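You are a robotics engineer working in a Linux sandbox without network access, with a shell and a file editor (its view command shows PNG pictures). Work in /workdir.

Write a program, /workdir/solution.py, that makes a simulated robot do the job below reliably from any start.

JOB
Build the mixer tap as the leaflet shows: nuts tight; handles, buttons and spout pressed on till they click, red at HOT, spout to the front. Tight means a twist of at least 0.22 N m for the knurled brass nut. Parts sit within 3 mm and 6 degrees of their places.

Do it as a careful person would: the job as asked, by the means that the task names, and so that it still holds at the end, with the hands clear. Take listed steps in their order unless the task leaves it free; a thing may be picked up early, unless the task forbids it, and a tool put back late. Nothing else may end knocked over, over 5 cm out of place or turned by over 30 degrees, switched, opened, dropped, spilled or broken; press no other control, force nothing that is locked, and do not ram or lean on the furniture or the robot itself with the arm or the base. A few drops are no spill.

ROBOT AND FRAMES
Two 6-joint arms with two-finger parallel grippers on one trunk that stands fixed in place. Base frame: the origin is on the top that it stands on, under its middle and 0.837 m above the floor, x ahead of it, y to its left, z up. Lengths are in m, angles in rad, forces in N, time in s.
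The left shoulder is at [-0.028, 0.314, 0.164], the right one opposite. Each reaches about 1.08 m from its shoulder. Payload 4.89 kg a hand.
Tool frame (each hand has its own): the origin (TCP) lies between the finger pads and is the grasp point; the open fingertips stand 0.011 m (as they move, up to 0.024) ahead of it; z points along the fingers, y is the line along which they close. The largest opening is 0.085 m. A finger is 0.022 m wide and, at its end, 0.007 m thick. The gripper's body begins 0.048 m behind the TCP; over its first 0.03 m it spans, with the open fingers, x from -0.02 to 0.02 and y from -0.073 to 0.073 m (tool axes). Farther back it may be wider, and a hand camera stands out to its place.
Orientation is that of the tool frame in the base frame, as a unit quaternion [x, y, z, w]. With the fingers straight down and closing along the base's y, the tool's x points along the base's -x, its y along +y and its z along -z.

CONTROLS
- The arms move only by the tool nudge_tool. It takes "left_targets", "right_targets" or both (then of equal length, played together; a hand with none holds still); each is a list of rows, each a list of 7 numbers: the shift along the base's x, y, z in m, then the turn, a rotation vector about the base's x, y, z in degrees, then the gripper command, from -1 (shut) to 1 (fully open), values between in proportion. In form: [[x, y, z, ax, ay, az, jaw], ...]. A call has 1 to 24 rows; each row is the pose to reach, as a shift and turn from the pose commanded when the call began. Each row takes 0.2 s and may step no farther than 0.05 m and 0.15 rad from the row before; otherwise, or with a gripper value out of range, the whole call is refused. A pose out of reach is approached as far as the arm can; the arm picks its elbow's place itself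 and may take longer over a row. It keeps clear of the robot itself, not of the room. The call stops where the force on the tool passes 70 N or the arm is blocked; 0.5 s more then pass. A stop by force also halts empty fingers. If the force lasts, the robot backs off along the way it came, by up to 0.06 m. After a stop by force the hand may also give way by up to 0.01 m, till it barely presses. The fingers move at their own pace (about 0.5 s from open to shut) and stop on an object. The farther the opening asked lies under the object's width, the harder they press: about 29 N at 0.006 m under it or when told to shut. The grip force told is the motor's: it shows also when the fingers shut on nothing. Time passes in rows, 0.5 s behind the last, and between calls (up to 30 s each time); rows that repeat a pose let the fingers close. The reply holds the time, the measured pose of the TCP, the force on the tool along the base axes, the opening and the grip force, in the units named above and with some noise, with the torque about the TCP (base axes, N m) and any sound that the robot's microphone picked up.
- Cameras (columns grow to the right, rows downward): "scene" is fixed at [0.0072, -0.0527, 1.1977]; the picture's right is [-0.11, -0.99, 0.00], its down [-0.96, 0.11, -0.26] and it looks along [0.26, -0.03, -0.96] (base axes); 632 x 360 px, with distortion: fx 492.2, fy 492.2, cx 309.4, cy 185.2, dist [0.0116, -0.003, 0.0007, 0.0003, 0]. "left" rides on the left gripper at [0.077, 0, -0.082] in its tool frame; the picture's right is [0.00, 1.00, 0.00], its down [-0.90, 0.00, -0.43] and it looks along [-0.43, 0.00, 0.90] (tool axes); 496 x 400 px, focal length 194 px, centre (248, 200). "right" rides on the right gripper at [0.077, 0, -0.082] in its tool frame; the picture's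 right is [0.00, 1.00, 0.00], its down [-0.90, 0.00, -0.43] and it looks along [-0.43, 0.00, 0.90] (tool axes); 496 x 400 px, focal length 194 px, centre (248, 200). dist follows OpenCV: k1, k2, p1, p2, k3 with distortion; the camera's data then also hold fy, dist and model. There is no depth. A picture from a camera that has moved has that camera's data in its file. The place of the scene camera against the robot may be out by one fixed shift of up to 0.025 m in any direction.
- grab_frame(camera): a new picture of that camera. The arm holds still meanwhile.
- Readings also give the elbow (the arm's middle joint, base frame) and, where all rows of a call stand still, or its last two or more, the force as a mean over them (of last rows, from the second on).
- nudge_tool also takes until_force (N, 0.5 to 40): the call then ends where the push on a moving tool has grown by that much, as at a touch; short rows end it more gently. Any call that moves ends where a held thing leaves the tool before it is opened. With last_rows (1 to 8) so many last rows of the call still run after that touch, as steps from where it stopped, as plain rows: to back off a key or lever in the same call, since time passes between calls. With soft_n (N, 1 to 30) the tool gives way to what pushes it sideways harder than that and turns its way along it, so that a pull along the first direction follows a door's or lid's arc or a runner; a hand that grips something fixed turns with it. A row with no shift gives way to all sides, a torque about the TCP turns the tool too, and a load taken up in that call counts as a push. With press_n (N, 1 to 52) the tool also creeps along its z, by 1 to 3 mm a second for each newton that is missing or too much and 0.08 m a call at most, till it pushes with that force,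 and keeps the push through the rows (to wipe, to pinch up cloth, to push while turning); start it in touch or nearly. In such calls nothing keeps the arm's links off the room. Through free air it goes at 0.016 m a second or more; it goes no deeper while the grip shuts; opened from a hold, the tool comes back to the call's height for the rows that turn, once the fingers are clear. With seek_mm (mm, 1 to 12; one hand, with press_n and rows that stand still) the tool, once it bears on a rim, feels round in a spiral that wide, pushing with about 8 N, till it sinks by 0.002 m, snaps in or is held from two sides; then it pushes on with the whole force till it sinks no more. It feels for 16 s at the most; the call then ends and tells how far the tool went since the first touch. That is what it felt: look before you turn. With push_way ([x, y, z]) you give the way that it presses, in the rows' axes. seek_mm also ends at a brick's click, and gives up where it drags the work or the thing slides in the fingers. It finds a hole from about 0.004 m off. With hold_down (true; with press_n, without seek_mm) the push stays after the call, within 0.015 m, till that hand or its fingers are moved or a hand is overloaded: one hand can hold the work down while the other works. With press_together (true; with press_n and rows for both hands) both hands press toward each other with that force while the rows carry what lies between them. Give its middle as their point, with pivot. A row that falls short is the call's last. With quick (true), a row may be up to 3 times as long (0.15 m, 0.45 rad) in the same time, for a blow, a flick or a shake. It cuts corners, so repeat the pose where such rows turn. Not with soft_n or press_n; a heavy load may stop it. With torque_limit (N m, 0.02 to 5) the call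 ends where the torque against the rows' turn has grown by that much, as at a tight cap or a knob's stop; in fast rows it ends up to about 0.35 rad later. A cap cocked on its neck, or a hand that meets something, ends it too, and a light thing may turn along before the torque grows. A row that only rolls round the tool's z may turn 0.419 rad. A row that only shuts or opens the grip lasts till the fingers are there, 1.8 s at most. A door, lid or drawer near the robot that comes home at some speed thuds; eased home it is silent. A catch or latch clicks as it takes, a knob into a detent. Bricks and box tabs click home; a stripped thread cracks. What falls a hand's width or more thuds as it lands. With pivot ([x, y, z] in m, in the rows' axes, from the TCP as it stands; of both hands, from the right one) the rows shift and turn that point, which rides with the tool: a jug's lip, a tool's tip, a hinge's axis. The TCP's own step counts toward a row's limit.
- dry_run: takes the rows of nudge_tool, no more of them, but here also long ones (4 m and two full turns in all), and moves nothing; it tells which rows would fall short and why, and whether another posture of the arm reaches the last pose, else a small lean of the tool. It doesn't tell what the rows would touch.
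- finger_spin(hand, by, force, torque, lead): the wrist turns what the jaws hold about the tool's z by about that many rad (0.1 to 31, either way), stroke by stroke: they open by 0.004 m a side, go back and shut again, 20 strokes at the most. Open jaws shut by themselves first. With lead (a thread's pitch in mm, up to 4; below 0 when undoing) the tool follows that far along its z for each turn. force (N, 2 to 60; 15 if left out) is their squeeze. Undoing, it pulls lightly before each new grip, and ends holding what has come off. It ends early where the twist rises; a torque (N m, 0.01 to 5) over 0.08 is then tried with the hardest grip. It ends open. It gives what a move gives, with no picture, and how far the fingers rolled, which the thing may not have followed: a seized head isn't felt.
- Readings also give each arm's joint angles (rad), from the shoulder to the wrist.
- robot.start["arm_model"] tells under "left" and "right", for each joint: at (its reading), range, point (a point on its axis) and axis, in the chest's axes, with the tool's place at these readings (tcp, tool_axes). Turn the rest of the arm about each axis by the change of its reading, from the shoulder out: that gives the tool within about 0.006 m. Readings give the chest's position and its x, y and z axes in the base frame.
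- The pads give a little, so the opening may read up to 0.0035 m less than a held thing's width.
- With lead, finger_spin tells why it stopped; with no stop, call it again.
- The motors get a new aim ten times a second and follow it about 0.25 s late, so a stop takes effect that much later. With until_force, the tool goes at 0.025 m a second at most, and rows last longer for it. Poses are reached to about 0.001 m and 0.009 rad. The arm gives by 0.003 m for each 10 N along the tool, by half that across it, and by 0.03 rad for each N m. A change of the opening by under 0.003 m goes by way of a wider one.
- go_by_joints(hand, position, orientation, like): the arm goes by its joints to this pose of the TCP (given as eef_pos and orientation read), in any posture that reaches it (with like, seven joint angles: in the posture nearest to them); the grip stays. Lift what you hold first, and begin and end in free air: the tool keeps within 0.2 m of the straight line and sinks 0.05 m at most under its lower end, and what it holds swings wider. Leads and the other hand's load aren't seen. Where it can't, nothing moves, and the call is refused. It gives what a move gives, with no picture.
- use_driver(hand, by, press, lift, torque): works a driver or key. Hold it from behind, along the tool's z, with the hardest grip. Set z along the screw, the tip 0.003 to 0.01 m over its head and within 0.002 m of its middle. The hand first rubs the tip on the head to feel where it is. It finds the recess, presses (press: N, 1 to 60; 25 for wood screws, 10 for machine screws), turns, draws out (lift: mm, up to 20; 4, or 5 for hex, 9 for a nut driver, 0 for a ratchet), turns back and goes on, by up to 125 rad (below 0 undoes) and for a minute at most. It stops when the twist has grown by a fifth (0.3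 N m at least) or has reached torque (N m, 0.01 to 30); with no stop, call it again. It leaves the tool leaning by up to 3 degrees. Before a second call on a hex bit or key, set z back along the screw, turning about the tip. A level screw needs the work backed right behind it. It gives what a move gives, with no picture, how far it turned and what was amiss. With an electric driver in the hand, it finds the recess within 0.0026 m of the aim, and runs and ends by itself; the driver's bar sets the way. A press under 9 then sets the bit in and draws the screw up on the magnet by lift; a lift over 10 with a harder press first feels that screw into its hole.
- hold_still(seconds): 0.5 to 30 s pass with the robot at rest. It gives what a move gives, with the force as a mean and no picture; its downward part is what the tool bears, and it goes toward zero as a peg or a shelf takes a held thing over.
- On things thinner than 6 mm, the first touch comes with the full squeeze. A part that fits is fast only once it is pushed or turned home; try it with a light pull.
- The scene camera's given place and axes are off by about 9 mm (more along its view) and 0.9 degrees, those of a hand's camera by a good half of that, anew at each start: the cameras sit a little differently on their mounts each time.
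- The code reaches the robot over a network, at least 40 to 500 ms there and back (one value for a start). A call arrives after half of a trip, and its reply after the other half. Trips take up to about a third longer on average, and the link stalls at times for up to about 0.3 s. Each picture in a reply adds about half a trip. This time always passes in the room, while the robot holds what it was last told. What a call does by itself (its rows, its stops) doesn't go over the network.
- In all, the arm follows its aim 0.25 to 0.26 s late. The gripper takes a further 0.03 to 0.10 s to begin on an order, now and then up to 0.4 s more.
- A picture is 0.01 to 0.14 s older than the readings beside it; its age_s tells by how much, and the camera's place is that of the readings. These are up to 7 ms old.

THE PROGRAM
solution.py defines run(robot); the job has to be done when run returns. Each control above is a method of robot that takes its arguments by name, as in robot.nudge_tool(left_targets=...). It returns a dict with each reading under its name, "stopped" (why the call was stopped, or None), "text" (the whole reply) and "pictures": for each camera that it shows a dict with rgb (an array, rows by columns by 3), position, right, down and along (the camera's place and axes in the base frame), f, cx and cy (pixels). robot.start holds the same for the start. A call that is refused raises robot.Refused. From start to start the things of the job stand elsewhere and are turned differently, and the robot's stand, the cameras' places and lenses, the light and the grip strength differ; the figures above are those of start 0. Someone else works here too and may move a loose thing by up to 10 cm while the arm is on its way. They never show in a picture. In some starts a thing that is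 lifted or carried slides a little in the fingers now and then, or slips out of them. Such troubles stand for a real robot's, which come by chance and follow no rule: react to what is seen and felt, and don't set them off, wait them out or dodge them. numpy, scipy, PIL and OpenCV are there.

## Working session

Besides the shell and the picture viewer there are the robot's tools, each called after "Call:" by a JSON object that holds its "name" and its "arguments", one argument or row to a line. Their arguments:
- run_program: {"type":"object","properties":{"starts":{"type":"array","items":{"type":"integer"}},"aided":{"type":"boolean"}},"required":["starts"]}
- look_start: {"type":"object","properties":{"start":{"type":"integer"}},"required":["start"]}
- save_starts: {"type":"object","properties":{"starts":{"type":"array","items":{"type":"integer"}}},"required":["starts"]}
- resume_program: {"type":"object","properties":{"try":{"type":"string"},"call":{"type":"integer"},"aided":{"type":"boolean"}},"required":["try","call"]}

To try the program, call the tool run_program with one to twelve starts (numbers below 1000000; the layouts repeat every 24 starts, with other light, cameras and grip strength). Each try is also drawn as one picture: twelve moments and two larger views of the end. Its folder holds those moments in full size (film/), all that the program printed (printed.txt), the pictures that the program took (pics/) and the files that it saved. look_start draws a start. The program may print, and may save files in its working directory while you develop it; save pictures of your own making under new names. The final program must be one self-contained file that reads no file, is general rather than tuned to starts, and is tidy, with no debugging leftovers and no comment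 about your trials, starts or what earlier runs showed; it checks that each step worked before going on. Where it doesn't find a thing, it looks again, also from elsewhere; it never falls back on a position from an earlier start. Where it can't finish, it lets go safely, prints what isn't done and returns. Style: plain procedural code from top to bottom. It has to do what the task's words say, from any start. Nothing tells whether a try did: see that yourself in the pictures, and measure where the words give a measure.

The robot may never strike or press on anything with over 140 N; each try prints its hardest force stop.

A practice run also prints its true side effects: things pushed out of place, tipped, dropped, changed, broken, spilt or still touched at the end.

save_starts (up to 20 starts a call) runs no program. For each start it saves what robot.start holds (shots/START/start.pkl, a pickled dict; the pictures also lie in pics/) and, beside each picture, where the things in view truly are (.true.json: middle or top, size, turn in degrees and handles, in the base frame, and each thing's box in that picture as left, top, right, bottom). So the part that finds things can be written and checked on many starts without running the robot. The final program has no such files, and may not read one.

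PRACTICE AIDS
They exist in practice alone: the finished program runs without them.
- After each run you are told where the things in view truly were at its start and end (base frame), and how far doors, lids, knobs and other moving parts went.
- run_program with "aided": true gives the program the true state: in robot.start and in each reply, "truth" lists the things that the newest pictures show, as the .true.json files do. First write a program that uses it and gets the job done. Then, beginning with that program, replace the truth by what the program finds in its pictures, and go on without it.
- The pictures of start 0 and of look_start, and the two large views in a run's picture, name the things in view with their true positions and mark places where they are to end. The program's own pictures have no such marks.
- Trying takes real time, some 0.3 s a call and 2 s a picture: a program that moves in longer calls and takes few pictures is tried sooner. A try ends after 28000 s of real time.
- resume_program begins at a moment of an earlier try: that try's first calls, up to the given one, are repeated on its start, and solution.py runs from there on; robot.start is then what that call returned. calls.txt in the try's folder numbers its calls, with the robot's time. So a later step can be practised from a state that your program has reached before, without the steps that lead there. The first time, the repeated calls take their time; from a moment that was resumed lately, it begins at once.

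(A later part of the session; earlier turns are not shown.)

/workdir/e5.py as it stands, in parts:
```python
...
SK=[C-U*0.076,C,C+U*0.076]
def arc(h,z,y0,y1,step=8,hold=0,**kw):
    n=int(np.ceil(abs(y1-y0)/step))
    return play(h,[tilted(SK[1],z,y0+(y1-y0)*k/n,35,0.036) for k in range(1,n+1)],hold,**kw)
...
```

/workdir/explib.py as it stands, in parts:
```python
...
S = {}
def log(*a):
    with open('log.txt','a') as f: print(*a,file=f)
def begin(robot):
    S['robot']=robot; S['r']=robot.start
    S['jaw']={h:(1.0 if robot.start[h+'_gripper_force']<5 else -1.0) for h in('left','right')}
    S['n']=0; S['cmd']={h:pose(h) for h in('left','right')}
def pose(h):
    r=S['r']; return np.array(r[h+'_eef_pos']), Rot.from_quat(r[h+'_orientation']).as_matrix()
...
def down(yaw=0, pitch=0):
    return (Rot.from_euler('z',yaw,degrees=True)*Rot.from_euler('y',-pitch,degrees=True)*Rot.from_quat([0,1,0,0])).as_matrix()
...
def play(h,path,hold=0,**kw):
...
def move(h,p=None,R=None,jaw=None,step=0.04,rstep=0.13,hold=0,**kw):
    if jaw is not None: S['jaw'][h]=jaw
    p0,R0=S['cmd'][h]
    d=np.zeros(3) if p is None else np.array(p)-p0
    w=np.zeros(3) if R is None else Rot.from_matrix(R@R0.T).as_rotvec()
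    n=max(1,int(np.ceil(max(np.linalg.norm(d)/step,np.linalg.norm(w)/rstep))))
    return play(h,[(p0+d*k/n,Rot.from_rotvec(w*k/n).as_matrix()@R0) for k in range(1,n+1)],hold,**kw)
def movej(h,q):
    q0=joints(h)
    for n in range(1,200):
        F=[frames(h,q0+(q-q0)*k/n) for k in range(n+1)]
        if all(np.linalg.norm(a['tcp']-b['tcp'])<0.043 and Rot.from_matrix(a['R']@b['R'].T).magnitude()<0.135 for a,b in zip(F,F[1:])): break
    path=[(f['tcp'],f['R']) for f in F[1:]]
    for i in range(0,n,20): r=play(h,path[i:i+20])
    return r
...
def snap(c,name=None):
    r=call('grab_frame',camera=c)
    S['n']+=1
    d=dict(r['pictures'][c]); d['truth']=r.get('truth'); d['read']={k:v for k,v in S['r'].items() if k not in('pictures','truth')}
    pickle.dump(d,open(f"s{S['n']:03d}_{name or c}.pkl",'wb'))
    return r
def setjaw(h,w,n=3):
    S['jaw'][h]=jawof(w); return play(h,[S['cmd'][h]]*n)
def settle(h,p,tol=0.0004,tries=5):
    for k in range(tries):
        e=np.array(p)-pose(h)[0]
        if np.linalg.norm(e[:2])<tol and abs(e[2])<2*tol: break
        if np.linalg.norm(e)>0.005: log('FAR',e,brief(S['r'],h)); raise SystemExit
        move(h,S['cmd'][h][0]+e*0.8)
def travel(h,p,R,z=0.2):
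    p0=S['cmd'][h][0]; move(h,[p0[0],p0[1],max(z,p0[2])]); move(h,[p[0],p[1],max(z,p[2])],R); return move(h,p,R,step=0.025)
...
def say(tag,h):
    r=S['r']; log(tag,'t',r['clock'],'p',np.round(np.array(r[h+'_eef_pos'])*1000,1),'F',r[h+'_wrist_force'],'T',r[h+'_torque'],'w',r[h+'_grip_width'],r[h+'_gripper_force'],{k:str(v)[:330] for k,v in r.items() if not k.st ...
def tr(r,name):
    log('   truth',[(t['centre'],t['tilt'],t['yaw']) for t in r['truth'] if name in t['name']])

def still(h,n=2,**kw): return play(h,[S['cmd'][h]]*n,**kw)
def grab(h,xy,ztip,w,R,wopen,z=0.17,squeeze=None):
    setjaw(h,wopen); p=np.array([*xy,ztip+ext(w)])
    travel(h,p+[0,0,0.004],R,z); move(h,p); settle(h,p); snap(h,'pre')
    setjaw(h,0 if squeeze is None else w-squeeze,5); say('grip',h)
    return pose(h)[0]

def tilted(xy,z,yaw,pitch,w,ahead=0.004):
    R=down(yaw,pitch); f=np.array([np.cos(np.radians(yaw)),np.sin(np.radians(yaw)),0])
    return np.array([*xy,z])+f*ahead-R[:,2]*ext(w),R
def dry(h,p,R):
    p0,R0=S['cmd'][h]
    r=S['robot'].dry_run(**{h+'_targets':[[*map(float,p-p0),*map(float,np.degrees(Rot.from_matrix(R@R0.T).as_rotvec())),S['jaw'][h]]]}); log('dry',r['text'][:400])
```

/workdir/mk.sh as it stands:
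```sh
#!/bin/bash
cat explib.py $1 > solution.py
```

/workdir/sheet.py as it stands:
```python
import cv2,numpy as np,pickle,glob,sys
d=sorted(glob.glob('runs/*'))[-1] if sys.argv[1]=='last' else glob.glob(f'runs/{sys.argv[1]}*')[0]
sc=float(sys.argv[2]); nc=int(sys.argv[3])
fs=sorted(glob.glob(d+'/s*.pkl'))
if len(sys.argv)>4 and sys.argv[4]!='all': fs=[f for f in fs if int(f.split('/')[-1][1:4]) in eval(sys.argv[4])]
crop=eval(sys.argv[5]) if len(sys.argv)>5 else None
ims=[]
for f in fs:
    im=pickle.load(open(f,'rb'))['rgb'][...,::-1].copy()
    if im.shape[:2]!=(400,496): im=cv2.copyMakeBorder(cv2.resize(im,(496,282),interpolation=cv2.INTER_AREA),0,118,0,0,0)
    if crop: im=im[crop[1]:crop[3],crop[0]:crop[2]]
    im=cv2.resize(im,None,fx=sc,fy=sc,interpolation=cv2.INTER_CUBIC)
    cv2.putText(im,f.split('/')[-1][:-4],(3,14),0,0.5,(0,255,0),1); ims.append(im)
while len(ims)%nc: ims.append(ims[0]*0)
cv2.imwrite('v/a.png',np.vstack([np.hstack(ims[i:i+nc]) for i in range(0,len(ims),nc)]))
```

Call:
{"name": "resume_program", "arguments": {
  "try": "015_start0",
  "call": 229,
  "aided": true
}}

```text
start 0: the program ran to its end; ended at 551 s after 92 calls; force stops 0; side effects: mixer nut1 is still touched; picture: runs/016_start0/film.png
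truly, at the start (base frame, m): mixer body middle [0.263, -0.043, 0.028], turned 22.0 degrees; orange seal middle [0.247, -0.285, 0.022], turned -90.0 degrees; orange seal middle [0.247, -0.345, 0.022], turned -90.0 degrees; orange seal middle [0.247, -0.405, 0.022], turned -90.0 degrees; valve cartridge middle [0.498, -0.222, 0.026], turned -35.0 degrees; bell cover middle [0.216, -0.222, 0.017], turned 90.0 degrees; valve cartridge middle [0.497, -0.554, 0.026], turned -127.0 degrees; bell cover middle [0.474, -0.154, 0.017], turned 55.0 degrees; riser pipe middle [0.442, -0.38, 0.061], turned -90.0 degrees; coil spring middle [0.512, -0.439, 0.03], turned -122.0 degrees; black collar middle [0.188, -0.553, 0.005], turned 112.0 degrees; knurled brass nut middle [0.437, -0.073, 0.007], turned 94.0 degrees; knurled brass nut middle [0.295, -0.439, 0.017], turned 117.0 degrees; knurled brass nut middle [0.189, -0.38, 0.007], turned -123.0 degrees; cross handle middle [0.377, -0.441, 0.025], turned -90.0 degrees; cross handle middle [0.371, -0.535, 0.025], turned -73.0 degrees
truly, at the end (base frame, m): mixer body middle [0.263, -0.043, 0.028], turned 23.0 degrees; valve cartridge middle [0.193, -0.073, 0.074], turned -42.0 degrees; bell cover middle [0.216, -0.222, 0.017], turned 90.0 degrees; valve cartridge middle [0.334, -0.014, 0.074], turned 5.0 degrees; bell cover middle [0.474, -0.154, 0.017], turned 55.0 degrees; riser pipe middle [0.263, -0.043, 0.099], turned -147.0 degrees; coil spring middle [0.512, -0.439, 0.03], turned -122.0 degrees; black collar middle [0.188, -0.553, 0.005], turned 112.0 degrees; knurled brass nut middle [0.193, -0.072, 0.056], turned 122.0 degrees; knurled brass nut middle [0.263, -0.043, 0.056], turned 94.0 degrees; knurled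 brass nut middle [0.189, -0.38, 0.007], turned -123.0 degrees; cross handle middle [0.377, -0.44, 0.025], turned -90.0 degrees; red button middle [0.248, -0.464, 0.024], turned -90.0 degrees; cross handle middle [0.371, -0.534, 0.025], turned -73.0 degrees; blue button middle [0.248, -0.524, 0.024], turned -90.0 degrees; swan neck middle [0.443, -0.482, 0.072], turned 0.0 degrees
truly, parts that move: tap nozzle turns from 0 (shut) to 28 (open) degrees: -0 at the start, -0 to -0 on the way, -0 at the end; top counter drawer slides from 0 (shut) to 380 (open) mm: 0 at the start, 0 to 0 on the way, 0 at the end
```

```bash
cd /workdir && cut -c1-300 runs/016_start0/log.txt; tail -1 runs/016_start0/calls.txt
```

```text
first t 397.0 p [265.7 -35.7  79.3] F [-2.9, -4.2, -4.2] T [0.0, -0.09, 0.01] w 0.0348 27.2 {}
stroke -107.8 t 405.4 p [265.6 -35.   79.2] F [-2.5, -3.9, 1.8] T [-0.04, 0.16, -0.01] w 0.0357 28.4 {}
   truth [([0.193, -0.073, 0.056], 0, 122.0), ([0.263, -0.043, 0.06], 0, 7.0), ([0.189, -0.38, 0.007], 0, -123.0)]
   truth [([0.263, -0.043, 0.028], 0, 23.0)]
stroke -108.4 t 413.9 p [266.2 -33.5  78.7] F [-3.3, -0.6, 1.4] T [0.0, 0.02, -0.03] w 0.035 26.9 {}
stroke -107.8 t 421.9 p [265.7 -35.4  78.4] F [-2.5, -2.8, 4.8] T [-0.05, 0.02, 0.0] w 0.0357 28.9 {}
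stroke -107.9 t 430.2 p [265.6 -35.1  77.6] F [-2.9, -3.6, -0.3] T [0.0, 0.21, 0.02] w 0.036 28.5 {}
stroke -108.2 t 438.5 p [265.9 -35.1  78.6] F [-6.0, -6.3, 2.7] T [-0.19, 0.2, -0.04] w 0.035 28.6 {}
   truth [([0.193, -0.073, 0.056], 0, 122.0), ([0.263, -0.043, 0.058], 0, 57.0), ([0.189, -0.38, 0.007], 0, -123.0)]
   truth [([0.263, -0.043, 0.028], 0, 23.0)]
stroke -107.7 t 447.1 p [266.  -34.4  76.6] F [-2.3, -7.1, 0.4] T [-0.06, 0.21, -0.01] w 0.0357 28.6 {}
stroke -108.1 t 455.3 p [265.7 -34.3  77.4] F [-2.7, -2.8, 0.5] T [-0.07, -0.08, -0.07] w 0.0357 28.8 {}
stroke -107.9 t 463.6 p [265.6 -35.4  76.6] F [-2.7, -7.9, 0.8] T [0.02, 0.19, -0.01] w 0.0346 29.0 {}
stroke -108.3 t 471.8 p [265.9 -34.5  76.1] F [-2.9, -3.7, 0.4] T [-0.09, 0.06, 0.01] w 0.036 28.7 {}
   truth [([0.193, -0.073, 0.056], 0, 122.0), ([0.263, -0.043, 0.057], 0, 98.0), ([0.189, -0.38, 0.007], 0, -123.0)]
   truth [([0.263, -0.043, 0.028], 0, 23.0)]
stroke -108.0 t 480.4 p [266.2 -33.8  76.3] F [-5.6, -1.0, 1.9] T [-0.08, -0.03, -0.08] w 0.0353 28.6 {}
stroke -107.9 t 488.6 p [266.  -34.5  75.4] F [-2.5, -4.0, 0.0] T [-0.03, 0.13, 0.03] w 0.0353 29.5 {}
stroke -108.1 t 496.6 p [265.7 -35.3  76.4] F [-3.2, -4.4, 1.8] T [-0.11, 0.17, 0.03] w 0.0359 28.7 {}
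stroke -107.7 t 505.0 p [265.6 -35.   75.5] F [-3.7, -5.6, -0.2] T [-0.16, 0.02, -0.01] w 0.035 28.6 {}
   truth [([0.193, -0.072, 0.056], 0, 122.0), ([0.263, -0.043, 0.056], 0, 147.0), ([0.189, -0.38, 0.007], 0, -123.0)]
   truth [([0.263, -0.043, 0.028], 0, 23.0)]
  STOP stopped in row 10 (left hand): the torque grew by the amount asked; the commanded pose is now the measured one
stroke -98.6 t 513.4 p [264.2 -33.9  74. ] F [-1.4, -0.4, 0.1] T [0.07, -0.01, 0.23] w 0.035 26.5 {'stopped in row 10 (left hand)': 'the torque grew by the amount asked; the commanded pose is now the measured one'}
   truth [([0.193, -0.072, 0.056], 0, 122.0), ([0.263, -0.043, 0.056], 0, 96.0), ([0.189, -0.38, 0.007], 0, -123.0)]
   truth [([0.263, -0.043, 0.028], 0, 23.0)]
tight -40.0 -39.5 t 520.2 p [256.  -37.4  75.8] F [2.3, 2.9, 0.0] T [0.18, -0.13, 0.35] w 0.0352 29.0 {}
tight -42.0 -41.4 t 521.6 p [256.5 -37.2  75.9] F [0.6, 4.3, 1.4] T [0.05, 0.02, 0.48] w 0.0354 29.3 {}
tight -44.0 -43.3 t 523.0 p [256.6 -37.   75.9] F [0.4, 4.6, -0.1] T [0.11, -0.09, 0.45] w 0.0354 28.9 {}
tight -46.0 -45.4 t 524.4 p [257.  -36.9  75.9] F [2.1, 3.4, -0.1] T [-0.09, 0.15, 0.34] w 0.0356 29.1 {}
   truth [([0.193, -0.072, 0.056], 0, 122.0), ([0.263, -0.043, 0.056], 0, 95.0), ([0.189, -0.38, 0.007], 0, -123.0)]
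   truth [([0.263, -0.043, 0.028], 0, 23.0)]
tight -48.0 -47.6 t 526.0 p [257.6 -36.6  76. ] F [-0.3, 0.1, 0.1] T [0.01, -0.03, 0.31] w 0.0356 29.0 {}
tight -50.0 -49.9 t 527.4 p [257.8 -36.4  76. ] F [1.2, 0.8, -0.6] T [-0.09, 0.11, 0.25] w 0.0356 28.8 {}
tight -52.0 -51.7 t 528.8 p [257.6 -36.   75.8] F [0.1, 0.2, 0.9] T [0.08, -0.11, 0.27] w 0.036 29.4 {}
tight -54.0 -53.7 t 530.2 p [257.6 -35.5  75.8] F [1.4, 1.5, 0.8] T [0.04, -0.11, 0.28] w 0.036 28.6 {}
   truth [([0.193, -0.072, 0.056], 0, 122.0), ([0.263, -0.043, 0.056], 0, 95.0), ([0.189, -0.38, 0.007], 0, -123.0)]
   truth [([0.263, -0.043, 0.028], 0, 23.0)]
tight -56.0 -55.7 t 531.8 p [258.  -35.7  75.8] F [1.6, 4.7, 1.2] T [0.0, 0.08, 0.22] w 0.036 28.8 {}
tight -58.0 -58.0 t 533.2 p [258.5 -35.5  75.8] F [-0.2, -0.7, -0.5] T [-0.07, 0.04, 0.02] w 0.036 28.3 {}
tight -60.0 -60.1 t 534.6 p [258.7 -35.4  75.8] F [1.3, -0.4, 0.5] T [-0.12, 0.14, -0.04] w 0.036 28.4 {}
tight -62.0 -62.0 t 536.0 p [259.2 -35.6  75.6] F [1.0, -1.7, -0.1] T [-0.11, 0.1, -0.03] w 0.0355 28.8 {}
   truth [([0.193, -0.072, 0.056], 0, 122.0), ([0.263, -0.043, 0.056], 0, 95.0), ([0.189, -0.38, 0.007], 0, -123.0)]
   truth [([0.263, -0.043, 0.028], 0, 23.0)]
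tight -64.0 -64.1 t 537.5 p [259.5 -35.6  75.5] F [0.6, -0.2, 1.5] T [0.08, -0.14, 0.03] w 0.0355 28.3 {}
tight -66.0 -65.9 t 538.9 p [259.7 -35.8  75.4] F [-0.4, -0.3, 1.5] T [0.05, -0.1, -0.13] w 0.035 28.6 {}
tight -68.0 -68.1 t 540.3 p [259.8 -35.3  75.3] F [-0.4, -1.0, -0.3] T [0.06, -0.2, -0.05] w 0.0348 28.6 {}
tight -70.0 -69.8 t 541.7 p [259.9 -34.7  75.3] F [-1.1, 1.0, 0.4] T [0.07, 0.01, 0.27] w 0.0348 28.9 {}
   truth [([0.193, -0.072, 0.056], 0, 122.0), ([0.263, -0.043, 0.056], 0, 95.0), ([0.189, -0.38, 0.007], 0, -123.0)]
   truth [([0.263, -0.043, 0.028], 0, 23.0)]
tight -72.0 -71.7 t 543.3 p [260.3 -34.9  75.3] F [-0.7, -1.8, 0.1] T [-0.01, -0.22, 0.37] w 0.0348 28.5 {}
tight -74.0 -73.5 t 544.7 p [260.8 -35.2  75.5] F [-0.2, -0.7, 0.7] T [-0.01, -0.06, 0.41] w 0.0351 29.3 {}
tight -76.0 -75.8 t 546.1 p [261.1 -35.   75.4] F [-0.4, -0.5, 0.4] T [-0.01, -0.13, 0.39] w 0.0351 28.8 {}
tight -78.0 -77.5 t 547.5 p [261.3 -34.6  75.5] F [-0.4, 1.2, 1.4] T [-0.03, 0.15, 0.32] w 0.0359 28.6 {}
   truth [([0.193, -0.072, 0.056], 0, 122.0), ([0.263, -0.043, 0.056], 0, 94.0), ([0.189, -0.38, 0.007], 0, -123.0)]
   truth [([0.263, -0.043, 0.028], 0, 23.0)]
tight -80.0 -79.7 t 549.1 p [261.7 -34.7  75.3] F [-3.9, 0.4, 1.3] T [0.03, 0.28, 0.21] w 0.0359 28.6 {}
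tight -82.0 -81.8 t 550.5 p [261.9 -34.   75.1] F [-0.6, -3.6, -0.1] T [-0.03, -0.09, 0.18] w 0.0358 29.4 {}
321 550.5 s nudge_tool
```

```bash
cd /workdir
cat > e6.py <<'E'
C=np.array([0.2631,-0.0432]); U=np.array([np.cos(np.radians(22.5)),np.sin(np.radians(22.5))])
SK=[C-U*0.076,C,C+U*0.076]
def yawof(h):
    R=pose(h)[1]; return np.degrees(np.arctan2(R[1,1],R[0,1]))-90
def arc(h,z,y0,y1,step=20,hold=0,**kw):
    n=int(np.ceil(abs(y1-y0)/step))
    return play(h,[(np.array([*SK[2],z]),down(y0+(y1-y0)*k/n)) for k in range(1,n+1)],hold,**kw)
def run(robot):
    begin(robot); h='left'
    setjaw(h,0.046,2); p,R=pose(h); move(h,p-R[:,2]*0.05); move(h,S['cmd'][h][0]+[0,0,0.12]); move(h,None,down(-90))
    p=grab(h,[0.189,-0.38],0.003,0.036,down(-110),0.05,0.24); up=p[2]
    move(h,[0.189,-0.38,0.23]); s=SK[2]
    travel(h,[*s,0.11+up],down(-108),0.23); settle(h,[*s,0.108+up]); 
    move(h,[*s,0.08+up],step=0.005,until_force=3); settle(h,[*s,0.078+up]); say('over2',h)
    move(h,[*s,0.05+up],step=0.002,until_force=3); say('down',h); z=pose(h)[0][2]
    for k in range(16):
        r=arc(h,z,-108,-208,torque_limit=0.15); say('stroke %.1f'%yawof(h),h)
        setjaw(h,0.046,2); z=max(z-0.0004,0.0745); arc(h,z,(yawof(h)+20)%-360-20,-108); setjaw(h,0,3)
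        if r['stopped']: break
    r=arc(h,z,-108,-148,step=3,torque_limit=0.33); say('final %.1f'%yawof(h),h)
    setjaw(h,0.05,2); move(h,[*s,0.2]); q=snap(h,'nut'); tr(q,'nut'); tr(q,'body')
    for k,xy,y0,y1 in [(0,[0.216,-0.222],-90,22),(2,[0.474,-0.154],-60,-158)]:
        p=grab(h,xy,0.006,0.044,down(y0),0.06,0.22); up=p[2]; s=SK[k]
        move(h,[*xy,0.22]); tr(snap(h,'held'),'cover')
        travel(h,[*s,0.11+up],down(y1),0.22); settle(h,[*s,0.106+up]); snap(h,'over')
        move(h,[*s,0.075+up],step=0.005,until_force=3); settle(h,[*s,0.072+up]); say('over2 up=%.4f'%up,h)
        move(h,[*s,0.04+up],step=0.002,until_force=3); say('down',h); tr(snap(h,'down'),'cover')
        setjaw(h,0.056); move(h,[*s,0.2]); tr(snap(h,'in'),'cover')
    for k,xy,y0,y1 in [(0,[0.3772,-0.440],-45,22.5-45),(2,[0.371,-0.534],-73-45,-157.5+45)]:
        p=grab(h,xy,0.019,0.038,down(y0),0.052,0.24); up=p[2]-0.01; s=SK[k]
        move(h,[*xy,0.24]); tr(snap(h,'held'),'handle')
        travel(h,[*s,0.11+up],down(y1),0.24); settle(h,[*s,0.106+up]); tr(snap(h,'over'),'handle'); say('over up=%.4f'%up,h)
        move(h,[*s,0.07+up],step=0.002,until_force=3); say('down',h); tr(snap(h,'down'),'handle')
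        for f in (5,10,10,10):
            r=move(h,[*s,0.07+up],step=0.002,until_force=f); say('press',h); log([l for l in r['text'].split('\n') if 'sound' in l or 'click' in l]); tr(snap(h,'press'),'handle')
        setjaw(h,0.052); move(h,[*s,0.2]); tr(snap(h,'in'),'handle')
E
./mk.sh e6.py
```

```text
(no output)
```

Call:
{"name": "resume_program", "arguments": {
  "try": "016_start0",
  "call": 321,
  "aided": true
}}

```text
start 0: the program ran to its end; ended at 563 s after 9 calls; force stops 0; side effects: none; picture: runs/017_start0/film.png
truly, at the start (base frame, m): mixer body middle [0.263, -0.043, 0.028], turned 22.0 degrees; orange seal middle [0.247, -0.285, 0.022], turned -90.0 degrees; orange seal middle [0.247, -0.345, 0.022], turned -90.0 degrees; orange seal middle [0.247, -0.405, 0.022], turned -90.0 degrees; valve cartridge middle [0.498, -0.222, 0.026], turned -35.0 degrees; bell cover middle [0.216, -0.222, 0.017], turned 90.0 degrees; valve cartridge middle [0.497, -0.554, 0.026], turned -127.0 degrees; bell cover middle [0.474, -0.154, 0.017], turned 55.0 degrees; riser pipe middle [0.442, -0.38, 0.061], turned -90.0 degrees; coil spring middle [0.512, -0.439, 0.03], turned -122.0 degrees; black collar middle [0.188, -0.553, 0.005], turned 112.0 degrees; knurled brass nut middle [0.437, -0.073, 0.007], turned 94.0 degrees; knurled brass nut middle [0.295, -0.439, 0.017], turned 117.0 degrees; knurled brass nut middle [0.189, -0.38, 0.007], turned -123.0 degrees; cross handle middle [0.377, -0.441, 0.025], turned -90.0 degrees; cross handle middle [0.371, -0.535, 0.025], turned -73.0 degrees
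truly, at the end (base frame, m): mixer body middle [0.263, -0.043, 0.028], turned 23.0 degrees; valve cartridge middle [0.193, -0.073, 0.074], turned -42.0 degrees; bell cover middle [0.216, -0.222, 0.017], turned 90.0 degrees; valve cartridge middle [0.334, -0.014, 0.074], turned 5.0 degrees; bell cover middle [0.474, -0.154, 0.017], turned 55.0 degrees; riser pipe middle [0.263, -0.043, 0.099], turned -147.0 degrees; coil spring middle [0.512, -0.439, 0.03], turned -122.0 degrees; black collar middle [0.188, -0.553, 0.005], turned 112.0 degrees; knurled brass nut middle [0.193, -0.072, 0.056], turned 122.0 degrees; knurled brass nut middle [0.263, -0.043, 0.056], turned 94.0 degrees; knurled brass nut middle [0.189, -0.38, 0.007], turned -123.0 degrees; cross handle middle [0.377, -0.44, 0.025], turned -90.0 degrees; cross handle middle [0.371, -0.534, 0.025], turned -73.0 degrees; swan neck middle [0.443, -0.482, 0.072], turned 0.0 degrees; blue parts board middle [0.345, -0.403, 0.022], turned -90.0 degrees; top counter drawer middle [0.137, -0.314, -0.152], slid to 0.0 (shut 0.0, open 0.38)
truly, parts that move: top counter drawer slides from 0 (shut) to 380 (open) mm: 0 at the start, 0 to 0 on the way, 0 at the end
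```

```bash
cd /workdir && sed -e "s/{'stopped in row.*//" runs/017_start0/log.txt | cut -c1-260; tail -1 runs/017_start0/calls.txt;  python3 sheet.py last 0.85 7 all "(138,130,358,330)"
```

```text
FAR [-0.0002 -0.0103 -0.0275] clock: 562.9 | left_eef_pos: [0.1892, -0.3697, 0.0533] | left_orientation: [0.817, 0.577, -0.004, -0.001] | left_wrist_force: [0.4, -0.8, -0.8] | left_torque: [0.0, 0.04, 0.0] | left_grip_width: 0.0499 | left_gripper_force: 0.0 | 
330 562.9 s nudge_toolTraceback (most recent call last):
  File "/workdir/sheet.py", line 15, in <module>
    cv2.imwrite('v/a.png',np.vstack([np.hstack(ims[i:i+nc]) for i in range(0,len(ims),nc)]))
                          ~~~~~~~~~^^^^^^^^^^^^^^^^^^^^^^^^^^^^^^^^^^^^^^^^^^^^^^^^^^^^^^^^
    return _nx.concatenate(arrs, 0, dtype=dtype, casting=casting)
           ~~~~~~~~~~~~~~~^^^^^^^^^^^^^^^^^^^^^^^^^^^^^^^^^^^^^^^
ValueError: need at least one array to concatenate
```

View /workdir/v/a.png

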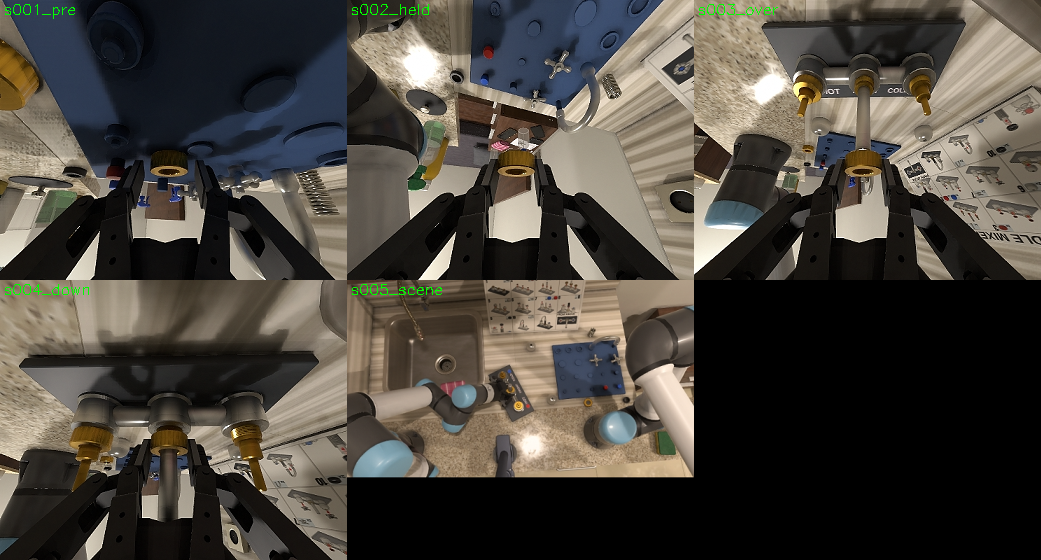

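```bash
cd /workdir && python3 - <<'E'
s=open('e6.py').read()
s=s.replace("[(np.array([*SK[2],z]),down(y0+(y1-y0)*k/n)) for k in range(1,n+1)]","[tilted(SK[2],z,y0+(y1-y0)*k/n,20,0.036) for k in range(1,n+1)]").replace("step=20,hold","step=8,hold")
i=s.index("    p=grab(h,[0.189"); j=s.index("    for k in range(16)")
s=s[:i]+'''    p,R=tilted([0.189,-0.38],0.006,-130,20,0.036); setjaw(h,0.05)
    move(h,p+[0,0,0.2],down(-110)); dry(h,np.array([0.189,-0.38,0.026]),down(-110)); move(h,None,R); dry(h,p,R); move(h,p+[0,0,0.01]); move(h,p); settle(h,p); setjaw(h,0,5); say('grip',h)
    move(h,p+[0,0,0.2]); s=SK[2]; p,R=tilted(s,0.006+0.108,-108,20,0.036)
    travel(h,p,R,0.23); settle(h,p); 
    move(h,p-[0,0,0.028],step=0.005,until_force=3); settle(h,p-[0,0,0.03]); say('over2',h)
    move(h,p-[0,0,0.06],step=0.002,until_force=3); say('down',h); z=0.0585
'''+s[j:]
s=s.replace("0.0745)","0.0545)").replace("-108,-208","-108,-198").replace("setjaw(h,0.05,2); move(h,[*s,0.2]);","setjaw(h,0.05,2); move(h,S['cmd'][h][0]+[0,0,0.13]); move(h,[*s,0.21],down(-120));")
open('e6.py','w').write(s)
E
./mk.sh e6.py
```

```text
(no output)
```

Call:
{"name": "resume_program", "arguments": {
  "try": "016_start0",
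  "call": 321,
  "aided": true
}}

```text
start 0: the program ran to its end; ended at 563 s after 11 calls; force stops 0; side effects: mixer board is still touched; picture: runs/018_start0/film.png
truly, at the start (base frame, m): mixer body middle [0.263, -0.043, 0.028], turned 22.0 degrees; orange seal middle [0.247, -0.285, 0.022], turned -90.0 degrees; orange seal middle [0.247, -0.345, 0.022], turned -90.0 degrees; orange seal middle [0.247, -0.405, 0.022], turned -90.0 degrees; valve cartridge middle [0.498, -0.222, 0.026], turned -35.0 degrees; bell cover middle [0.216, -0.222, 0.017], turned 90.0 degrees; valve cartridge middle [0.497, -0.554, 0.026], turned -127.0 degrees; bell cover middle [0.474, -0.154, 0.017], turned 55.0 degrees; riser pipe middle [0.442, -0.38, 0.061], turned -90.0 degrees; coil spring middle [0.512, -0.439, 0.03], turned -122.0 degrees; black collar middle [0.188, -0.553, 0.005], turned 112.0 degrees; knurled brass nut middle [0.437, -0.073, 0.007], turned 94.0 degrees; knurled brass nut middle [0.295, -0.439, 0.017], turned 117.0 degrees; knurled brass nut middle [0.189, -0.38, 0.007], turned -123.0 degrees; cross handle middle [0.377, -0.441, 0.025], turned -90.0 degrees; cross handle middle [0.371, -0.535, 0.025], turned -73.0 degrees
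truly, at the end (base frame, m): mixer body middle [0.263, -0.043, 0.028], turned 23.0 degrees; valve cartridge middle [0.193, -0.073, 0.074], turned -42.0 degrees; bell cover middle [0.216, -0.222, 0.017], turned 90.0 degrees; valve cartridge middle [0.334, -0.014, 0.074], turned 5.0 degrees; bell cover middle [0.474, -0.154, 0.017], turned 55.0 degrees; riser pipe middle [0.263, -0.043, 0.099], turned -147.0 degrees; coil spring middle [0.512, -0.439, 0.03], turned -122.0 degrees; black collar middle [0.188, -0.553, 0.005], turned 112.0 degrees; knurled brass nut middle [0.193, -0.072, 0.056], turned 122.0 degrees; knurled brass nut middle [0.263, -0.043, 0.056], turned 94.0 degrees; knurled brass nut middle [0.189, -0.38, 0.007], turned -123.0 degrees; cross handle middle [0.377, -0.44, 0.024], turned -90.0 degrees; red button middle [0.248, -0.464, 0.024], turned -90.0 degrees; cross handle middle [0.371, -0.534, 0.024], turned -73.0 degrees; blue button middle [0.248, -0.524, 0.024], turned -90.0 degrees; swan neck middle [0.443, -0.482, 0.072], turned 0.0 degrees
```

```bash
cd /workdir && sed -e "s/{'stopped in row.*//" runs/018_start0/log.txt | cut -c1-260; tail -1 runs/018_start0/calls.txt;  python3 sheet.py last 0.85 7 all "(138,130,358,330)"
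```

```text
dry left hand would fall short: row 1 (row 1: the arm would meet the robot's body; short by 0.03 m and 0.0 rad; no clear posture reaches the last pose from here; it does with the tool turned by [0.087, 0.244, 0.0] rad about the base axes)
dry every row is in reach
FAR [-0.0016  0.0033 -0.005 ] clock: 563.3 | left_eef_pos: [0.193, -0.3804, 0.0324] | left_orientation: [0.893, 0.416, -0.156, 0.076] | left_wrist_force: [0.1, 0.5, 9.0] | left_torque: [-0.17, -0.2, 0.02] | left_grip_width: 0.0507 | left_gripper_force: 1.4
332 563.3 s nudge_toolTraceback (most recent call last):
  File "/workdir/sheet.py", line 15, in <module>
    cv2.imwrite('v/a.png',np.vstack([np.hstack(ims[i:i+nc]) for i in range(0,len(ims),nc)]))
                          ~~~~~~~~~^^^^^^^^^^^^^^^^^^^^^^^^^^^^^^^^^^^^^^^^^^^^^^^^^^^^^^^^
    return _nx.concatenate(arrs, 0, dtype=dtype, casting=casting)
           ~~~~~~~~~~~~~~~^^^^^^^^^^^^^^^^^^^^^^^^^^^^^^^^^^^^^^^
ValueError: need at least one array to concatenate
```

```bash
cd /workdir && sed -i 's/0.006,-130,20,0.036); setjaw/0.006,-180,20,0.036); setjaw/; s/ dry(h,np.array(\[0.189,-0.38,0.026\]),down(-110));//' e6.py && ./mk.sh e6.py
```

```text
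(no output)
```

Call:
{"name": "resume_program", "arguments": {
  "try": "016_start0",
  "call": 321,
  "aided": true
}}

```text
start 0: the program ran to its end; ended at 817 s after 185 calls; force stops 0; side effects: none; picture: runs/019_start0/film.png
truly, at the start (base frame, m): mixer body middle [0.263, -0.043, 0.028], turned 22.0 degrees; orange seal middle [0.247, -0.285, 0.022], turned -90.0 degrees; orange seal middle [0.247, -0.345, 0.022], turned -90.0 degrees; orange seal middle [0.247, -0.405, 0.022], turned -90.0 degrees; valve cartridge middle [0.498, -0.222, 0.026], turned -35.0 degrees; bell cover middle [0.216, -0.222, 0.017], turned 90.0 degrees; valve cartridge middle [0.497, -0.554, 0.026], turned -127.0 degrees; bell cover middle [0.474, -0.154, 0.017], turned 55.0 degrees; riser pipe middle [0.442, -0.38, 0.061], turned -90.0 degrees; coil spring middle [0.512, -0.439, 0.03], turned -122.0 degrees; black collar middle [0.188, -0.553, 0.005], turned 112.0 degrees; knurled brass nut middle [0.437, -0.073, 0.007], turned 94.0 degrees; knurled brass nut middle [0.295, -0.439, 0.017], turned 117.0 degrees; knurled brass nut middle [0.189, -0.38, 0.007], turned -123.0 degrees; cross handle middle [0.377, -0.441, 0.025], turned -90.0 degrees; cross handle middle [0.371, -0.535, 0.025], turned -73.0 degrees
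truly, at the end (base frame, m): mixer body middle [0.264, -0.043, 0.028], turned 22.0 degrees; valve cartridge middle [0.194, -0.072, 0.074], turned -43.0 degrees; bell cover middle [0.195, -0.073, 0.063], turned -157.0 degrees; valve cartridge middle [0.335, -0.015, 0.074], turned 4.0 degrees; bell cover middle [0.335, -0.014, 0.063], turned -47.0 degrees; riser pipe middle [0.264, -0.044, 0.099], turned -147.0 degrees; black collar middle [0.188, -0.553, 0.005], turned 112.0 degrees; knurled brass nut middle [0.264, -0.043, 0.056], turned 93.0 degrees; cross handle middle [0.088, -0.045, 0.016], turned -69.0 degrees; red button middle [0.248, -0.464, 0.024], turned -90.0 degrees; cross handle middle [0.371, -0.534, 0.025], turned -73.0 degrees; blue button middle [0.248, -0.524, 0.024], turned -90.0 degrees; swan neck middle [0.443, -0.482, 0.072], turned 0.0 degrees; blue parts board middle [0.345, -0.403, 0.022], turned -90.0 degrees; sponge middle [-0.01, -0.675, 0.016]; mug middle [-0.012, -0.778, 0.048], turned 70.0 degrees
```

```bash
cd /workdir && sed -e "s/{'stopped in row.*//" runs/019_start0/log.txt | cut -c1-230; tail -1 runs/019_start0/calls.txt;  python3 sheet.py last 0.85 7 all "(138,130,358,330)"
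```

```text
dry every row is in reach
grip t 570.2 p [ 192.4 -379.8   27.2] F [0.9, 0.4, -0.2] T [-0.03, 0.01, 0.02] w 0.0357 28.3 {}
over2 t 586.9 p [334.  -10.6 106. ] F [1.0, -0.3, -0.7] T [-0.02, 0.02, 0.04] w 0.0357 27.8 {}
  STOP stopped in row 14 (left hand): touch
down t 590.4 p [334.5 -10.7  83. ] F [0.3, 0.6, 0.2] T [0.01, -0.02, 0.0] w 0.0357 28.4 
stroke -197.7 t 593.4 p [336.6 -14.9  79.9] F [-0.4, -0.6, -0.7] T [-0.02, 0.0, 0.03] w 0.0357 28.9 {}
stroke -198.1 t 602.0 p [336.3 -14.7  78.9] F [-3.4, 2.8, -0.7] T [0.17, -0.05, 0.07] w 0.0358 28.9 {}
stroke -197.8 t 610.6 p [335.7 -14.5  79.3] F [-9.5, 7.1, 4.7] T [0.23, 0.14, 0.04] w 0.0359 28.6 {}
stroke -198.0 t 619.6 p [336.2 -14.4  78.5] F [-7.1, 6.5, 1.0] T [0.3, 0.07, 0.02] w 0.0358 28.7 {}
stroke -198.3 t 628.6 p [339.  -15.7  77.7] F [0.0, 8.5, -0.2] T [0.32, -0.05, -0.02] w 0.0347 26.2 {}
stroke -198.0 t 637.6 p [334.5 -13.9  78.8] F [-10.2, 11.8, 4.8] T [0.18, 0.15, -0.01] w 0.0349 29.2 {}
stroke -197.8 t 646.7 p [336.8 -14.8  76.4] F [-9.5, 10.2, -1.0] T [0.36, 0.1, -0.01] w 0.0345 26.5 {}
stroke -197.9 t 655.7 p [337.8 -15.4  77.7] F [-7.0, 8.2, -0.2] T [0.2, 0.11, -0.06] w 0.0348 26.0 {}
stroke -198.3 t 664.7 p [336.6 -16.1  76.9] F [-10.9, 11.6, 2.9] T [0.22, 0.17, -0.03] w 0.0349 28.9 {}
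stroke -198.0 t 673.8 p [336.8 -15.7  76.7] F [-7.9, 6.3, 2.0] T [0.22, 0.04, -0.02] w 0.0351 29.0 {}
stroke -197.7 t 682.8 p [337.1 -15.8  75.1] F [-4.8, 7.1, 0.3] T [0.23, 0.1, -0.02] w 0.0347 28.2 {}
stroke -198.4 t 692.0 p [337.5 -15.7  76.2] F [-4.8, 7.0, -0.3] T [0.21, 0.0, 0.01] w 0.0347 29.0 {}
  STOP stopped in row 11 (left hand): the torque grew by the amount asked; the commanded pose is now the measured one
stroke -179.2 t 700.8 p [337.6 -14.3  75.5] F [0.7, -0.1, 0.0] T [0.32, 0.04, -0.24] w 0.0348 29.1 
  STOP stopped in row 6 (left hand): the torque grew by the amount asked; the commanded pose is now the measured one
final -121.1 t 708.0 p [336.1 -11.5  76.1] F [0.6, -1.1, 2.2] T [-0.05, -0.04, -0.3] w 0.035 28.5 
   truth [([0.194, -0.072, 0.056], 0, 122.0), ([0.264, -0.043, 0.056], 0, 93.0), ([0.335, -0.014, 0.056], 0, -76.0)]
   truth [([0.264, -0.043, 0.028], 0, 22.0)]
grip t 721.3 p [ 216.  -222.1   27.9] F [0.4, 0.2, 0.0] T [0.0, -0.02, 0.02] w 0.0439 27.9 {}
   truth [([0.216, -0.223, 0.209], 0, 90.0), ([0.474, -0.154, 0.017], 0, 55.0)]
over2 up=0.0279 t 736.9 p [192.6 -72.5 100.6] F [-0.6, -0.3, -0.9] T [-0.01, -0.01, -0.02] w 0.0439 29.0 {}
  STOP stopped in row 10 (left hand): touch
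down t 739.4 p [193.4 -72.7  85.7] F [0.2, 0.2, -1.1] T [-0.01, -0.06, 0.01] w 0.0439 29.4 
   truth [([0.193, -0.073, 0.075], 0, -158.0), ([0.474, -0.154, 0.017], 0, 55.0)]
   truth [([0.193, -0.073, 0.063], 0, -158.0), ([0.474, -0.154, 0.017], 0, 55.0)]
grip t 752.3 p [ 474.  -153.9   27.2] F [-0.5, 0.1, 0.0] T [0.0, 0.02, 0.03] w 0.0434 28.4 {}
   truth [([0.193, -0.073, 0.063], 0, -158.0), ([0.473, -0.154, 0.211], 0, 55.0)]
over2 up=0.0272 t 769.8 p [333. -14. 100.] F [0.1, -0.2, -0.1] T [0.0, 0.05, 0.04] w 0.0434 28.7 {}
  STOP stopped in row 3 (left hand): touch
down t 771.1 p [333.4 -14.2  96.6] F [0.6, 0.3, 0.1] T [-0.03, 0.02, -0.01] w 0.0434 28.9 
   truth [([0.193, -0.073, 0.063], 0, -158.0), ([0.333, -0.014, 0.087], 0, -43.0)]
   truth [([0.193, -0.073, 0.063], 0, -158.0), ([0.335, -0.014, 0.063], 0, -47.0)]
grip t 789.1 p [ 377.8 -440.    42.1] F [0.0, 0.2, 2.5] T [-0.03, 0.0, -0.01] w 0.036 28.3 {}
   truth [([0.376, -0.438, 0.055], 0, -90.0), ([0.371, -0.534, 0.025], 0, -73.0)]
   truth [([0.193, -0.072, 0.121], 0, -67.0), ([0.371, -0.534, 0.025], 0, -73.0)]
over up=0.0321 t 801.0 p [193.3 -72.6 138.3] F [0.2, 0.3, -0.1] T [0.0, 0.01, -0.01] w 0.0357 27.9 {}
  STOP stopped in row 5 (left hand): touch
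down t 802.8 p [192.  -71.6 132.8] F [0.1, 0.2, -0.3] T [0.01, 0.0, 0.02] w 0.0357 28.8 
   truth [([0.192, -0.072, 0.115], 0, -67.0), ([0.371, -0.534, 0.025], 0, -73.0)]
  STOP stopped in row 2 (left hand): touch
press t 804.1 p [192.1 -71.7 132.8] F [-0.8, -0.1, -0.3] T [0.03, 0.01, 0.02] w 0.0357 27.9 
[]
   truth [([0.192, -0.072, 0.115], 0, -67.0), ([0.371, -0.534, 0.025], 0, -73.0)]
  STOP stopped in row 4 (left hand): touch
press t 805.5 p [192.  -71.6 132.8] F [-0.4, 0.2, 0.4] T [0.0, 0.0, 0.01] w 0.0357 28.3 
[]
   truth [([0.192, -0.072, 0.115], 0, -67.0), ([0.371, -0.534, 0.025], 0, -73.0)]
  STOP stopped in row 4 (left hand): touch
press t 807.1 p [191.9 -71.6 132.8] F [-0.4, -0.2, 1.4] T [0.03, 0.01, 0.01] w 0.0357 27.4 
[]
   truth [([0.192, -0.072, 0.115], 0, -67.0), ([0.371, -0.534, 0.025], 0, -73.0)]
  STOP stopped in row 4 (left hand): touch
press t 808.5 p [192.  -71.5 132.8] F [0.3, -0.7, -0.2] T [0.04, 0.03, 0.0] w 0.0357 28.2 
[]
   truth [([0.192, -0.071, 0.115], 0, -67.0), ([0.371, -0.534, 0.025], 0, -73.0)]
   truth [([0.088, -0.045, 0.016], 48, -69.0), ([0.371, -0.534, 0.025], 0, -73.0)]
FAR [ 0.0906 -0.2339 -0.1975] clock: 817.0 | left_eef_pos: [0.2804, -0.3001, 0.2391] | left_orientation: [0.569, 0.822, -0.003, 0.001] | left_wrist_force: [-1.1, 0.1, 0.5] | left_torque: [-0.04, -0.01, -0.04] | left_grip_width: 0.
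506 817.0 s nudge_tool
```

View /workdir/v/a.png

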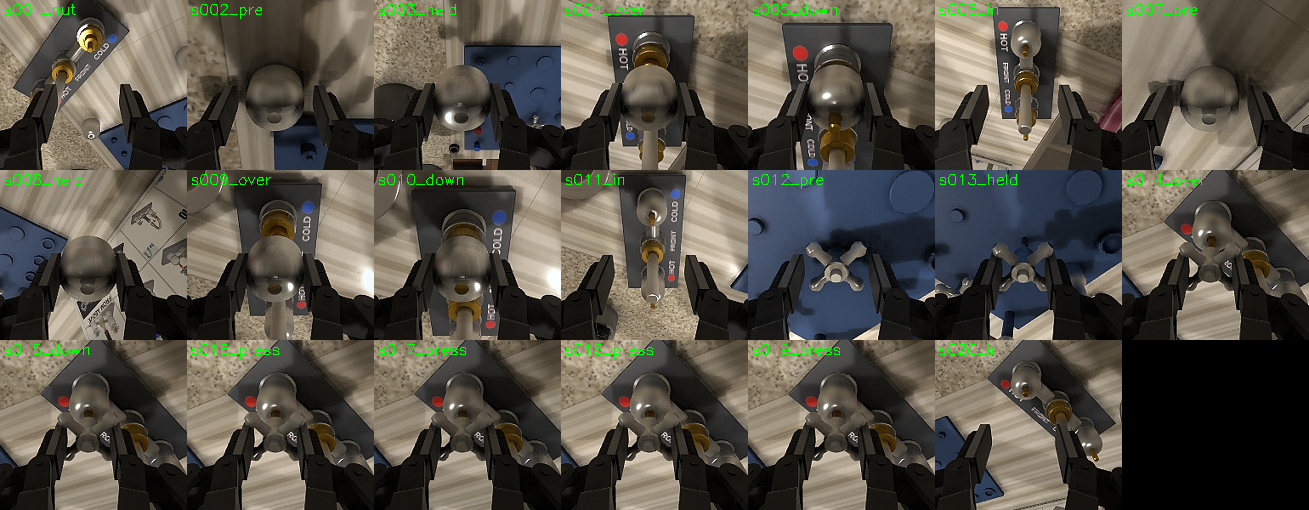

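```bash
cd /workdir && awk '$2>770 && $2<803' runs/019_start0/calls.txt | tr '\n' ';'; grep FAR runs/019_start0/log.txt
```

```text
461 771.1 s nudge_tool;462 771.2 s grab_frame;463 772.7 s nudge_tool;464 773.9 s nudge_tool;465 774.0 s grab_frame;466 775.2 s nudge_tool;467 776.0 s nudge_tool;468 779.7 s nudge_tool;469 782.2 s nudge_tool;470 783.0 s nudge_tool;471 783.8 s nudge_tool;472 784.6 s nudge_tool;473 785.4 s nudge_tool;474 786.2 s nudge_tool;475 787.0 s nudge_tool;476 787.1 s grab_frame;477 789.1 s nudge_tool;478 790.0 s nudge_tool;479 790.1 s grab_frame;480 791.1 s nudge_tool;481 794.9 s nudge_tool;482 797.0 s nudge_tool;483 797.8 s nudge_tool;484 798.6 s nudge_tool;485 799.4 s nudge_tool;486 800.2 s nudge_tool;487 801.0 s nudge_tool;488 801.1 s grab_frame;489 802.8 s nudge_tool;490 802.9 s grab_frame;FAR [ 0.0906 -0.2339 -0.1975] clock: 817.0 | left_eef_pos: [0.2804, -0.3001, 0.2391] | left_orientation: [0.569, 0.822, -0.003, 0.001] | left_wrist_force: [-1.1, 0.1, 0.5] | left_torque: [-0.04, -0.01, -0.04] | left_grip_width: 0.0522 | left_gripper_force: 0.1 | left hand out of reach, approached as far as the arm can: row 1 (row 1: the arm would meet the other arm; short by 0.04 m and 0.0 rad)
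```

```bash
cd /workdir
cat > e7.py <<'E'
C=np.array([0.2643,-0.0435]); U=np.array([np.cos(np.radians(22.2)),np.sin(np.radians(22.2))])
SK=[C-U*0.076,C,C+U*0.076]
def snd(r): log('   ',[l for l in r['text'].split('\n') if 'sound' in l or 'click' in l or 'heard' in l])
def run(robot):
    begin(robot); h='left'
    movej('right',np.array([np.radians(-165),0.3,0,1.4,1.7,1.571,0]))
    for k,xy,y0,y1 in [(0,[0.3772,-0.440],-45,22.2-45),(2,[0.371,-0.534],-73-45,-157.8+45)]:
        p=grab(h,xy,0.019,0.038,down(y0),0.052,0.22); up=p[2]-0.01; s=SK[k]+[0.001*(k>0),0]
        move(h,[*xy,0.22]); tr(snap(h,'held'),'handle')
        travel(h,[*s,0.11+up],down(y1),0.22); settle(h,[*s,0.106+up]); tr(snap(h,'over'),'handle'); say('over up=%.4f'%up,h)
        r=move(h,[*s,0.07+up],step=0.002,until_force=3); say('down',h); tr(snap(h,'down'),'handle')
        if pose(h)[0][2]-up>0.097:
            r=still(h,press_n=8,seek_mm=3); say('seek',h); snd(r); tr(snap(h,'seek'),'handle')
        for f in (10,20,30):
            r=still(h,4,press_n=f); say('press %d'%f,h); snd(r); tr(snap(h,'press'),'handle')
        setjaw(h,0.052); move(h,[*s,0.2]); tr(snap(h,'in'),'handle')
    for k,xy,y0,y1 in [(0,[0.2478,-0.464],-90,22.2-45),(2,[0.2478,-0.524],-90,-157.8+45)]:
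        p=grab(h,xy,0.021,0.018,down(y0),0.03,0.22); up=p[2]-0.019; s=SK[k]
        move(h,[*xy,0.22]); tr(snap(h,'held'),'button')
        travel(h,[*s,0.125+up],down(y1),0.22); settle(h,[*s,0.12+up]); tr(snap(h,'over'),'button'); say('over up=%.4f'%up,h)
        r=move(h,[*s,0.09+up],step=0.002,until_force=3); say('down',h); tr(snap(h,'down'),'button')
        r=still(h,press_n=8,seek_mm=3); say('seek',h); snd(r); tr(snap(h,'seek'),'button')
        for f in (10,20,30):
            r=still(h,4,press_n=f); say('press %d'%f,h); snd(r); tr(snap(h,'press'),'button')
        setjaw(h,0.03); move(h,[*s,0.2]); tr(snap(h,'in'),'button')
E
./mk.sh e7.py
```

```text
(no output)
```

Call:
{"name": "resume_program", "arguments": {
  "try": "019_start0",
  "call": 465,
  "aided": true
}}

```text
start 0: the program ran to its end; ended at 798 s after 18 calls; force stops 0; side effects: mixer handle0 is still touched; picture: runs/020_start0/film.png
truly, at the start (base frame, m): mixer body middle [0.263, -0.043, 0.028], turned 22.0 degrees; orange seal middle [0.247, -0.285, 0.022], turned -90.0 degrees; orange seal middle [0.247, -0.345, 0.022], turned -90.0 degrees; orange seal middle [0.247, -0.405, 0.022], turned -90.0 degrees; valve cartridge middle [0.498, -0.222, 0.026], turned -35.0 degrees; bell cover middle [0.216, -0.222, 0.017], turned 90.0 degrees; valve cartridge middle [0.497, -0.554, 0.026], turned -127.0 degrees; bell cover middle [0.474, -0.154, 0.017], turned 55.0 degrees; riser pipe middle [0.442, -0.38, 0.061], turned -90.0 degrees; coil spring middle [0.512, -0.439, 0.03], turned -122.0 degrees; black collar middle [0.188, -0.553, 0.005], turned 112.0 degrees; knurled brass nut middle [0.437, -0.073, 0.007], turned 94.0 degrees; knurled brass nut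 middle [0.295, -0.439, 0.017], turned 117.0 degrees; knurled brass nut middle [0.189, -0.38, 0.007], turned -123.0 degrees; cross handle middle [0.377, -0.441, 0.025], turned -90.0 degrees; cross handle middle [0.371, -0.535, 0.025], turned -73.0 degrees
truly, at the end (base frame, m): mixer body middle [0.265, -0.044, 0.028], turned 22.0 degrees; bell cover middle [0.193, -0.074, 0.086], turned -158.0 degrees; bell cover middle [0.334, -0.016, 0.087], turned -46.0 degrees; coil spring middle [0.512, -0.439, 0.03], turned -122.0 degrees; black collar middle [0.188, -0.553, 0.005], turned 112.0 degrees; cross handle middle [0.191, -0.072, 0.126], turned -68.0 degrees; red button middle [0.248, -0.464, 0.024], turned -90.0 degrees; cross handle middle [0.371, -0.534, 0.025], turned -73.0 degrees; blue button middle [0.248, -0.524, 0.024], turned -90.0 degrees; swan neck middle [0.442, -0.482, 0.072], turned 0.0 degrees; checked cloth middle [0.262, 0.213, 0.01]; top counter drawer middle [0.137, -0.314, -0.152], slid to 0.0 (shut 0.0, open 0.38); blue parts board middle [0.345, -0.403, 0.022], turned -90.0 degrees
truly, parts that move: top counter drawer slides from 0 (shut) to 380 (open) mm: 0 at the start, 0 to 0 on the way, 0 at the end
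```

```bash
cd /workdir && sed -e "s/'stopped in row.*//" runs/020_start0/log.txt | cut -c1-230; tail -1 runs/020_start0/calls.txt;  python3 sheet.py last 0.8 8 all "(138,130,358,330)"
```

```text
grip t 791.7 p [ 377.1 -438.9   41.6] F [0.4, 0.1, -0.2] T [0.04, 0.0, 0.01] w 0.036 28.7 {}
   truth [([0.377, -0.438, 0.048], 2, -90.0), ([0.371, -0.534, 0.025], 0, -73.0)]
FAR [ 0.0028 -0.0003 -0.0048] clock: 798.2 | left_eef_pos: [0.1911, -0.0719, 0.1424] | left_orientation: [0.198, 0.98, -0.001, -0.001] | left_wrist_force: [-0.7, 0.8, 0.6] | left_torque: [0.0, 0.02, 0.03] | left_grip_width: 0.0357
483 798.2 s nudge_tool
```

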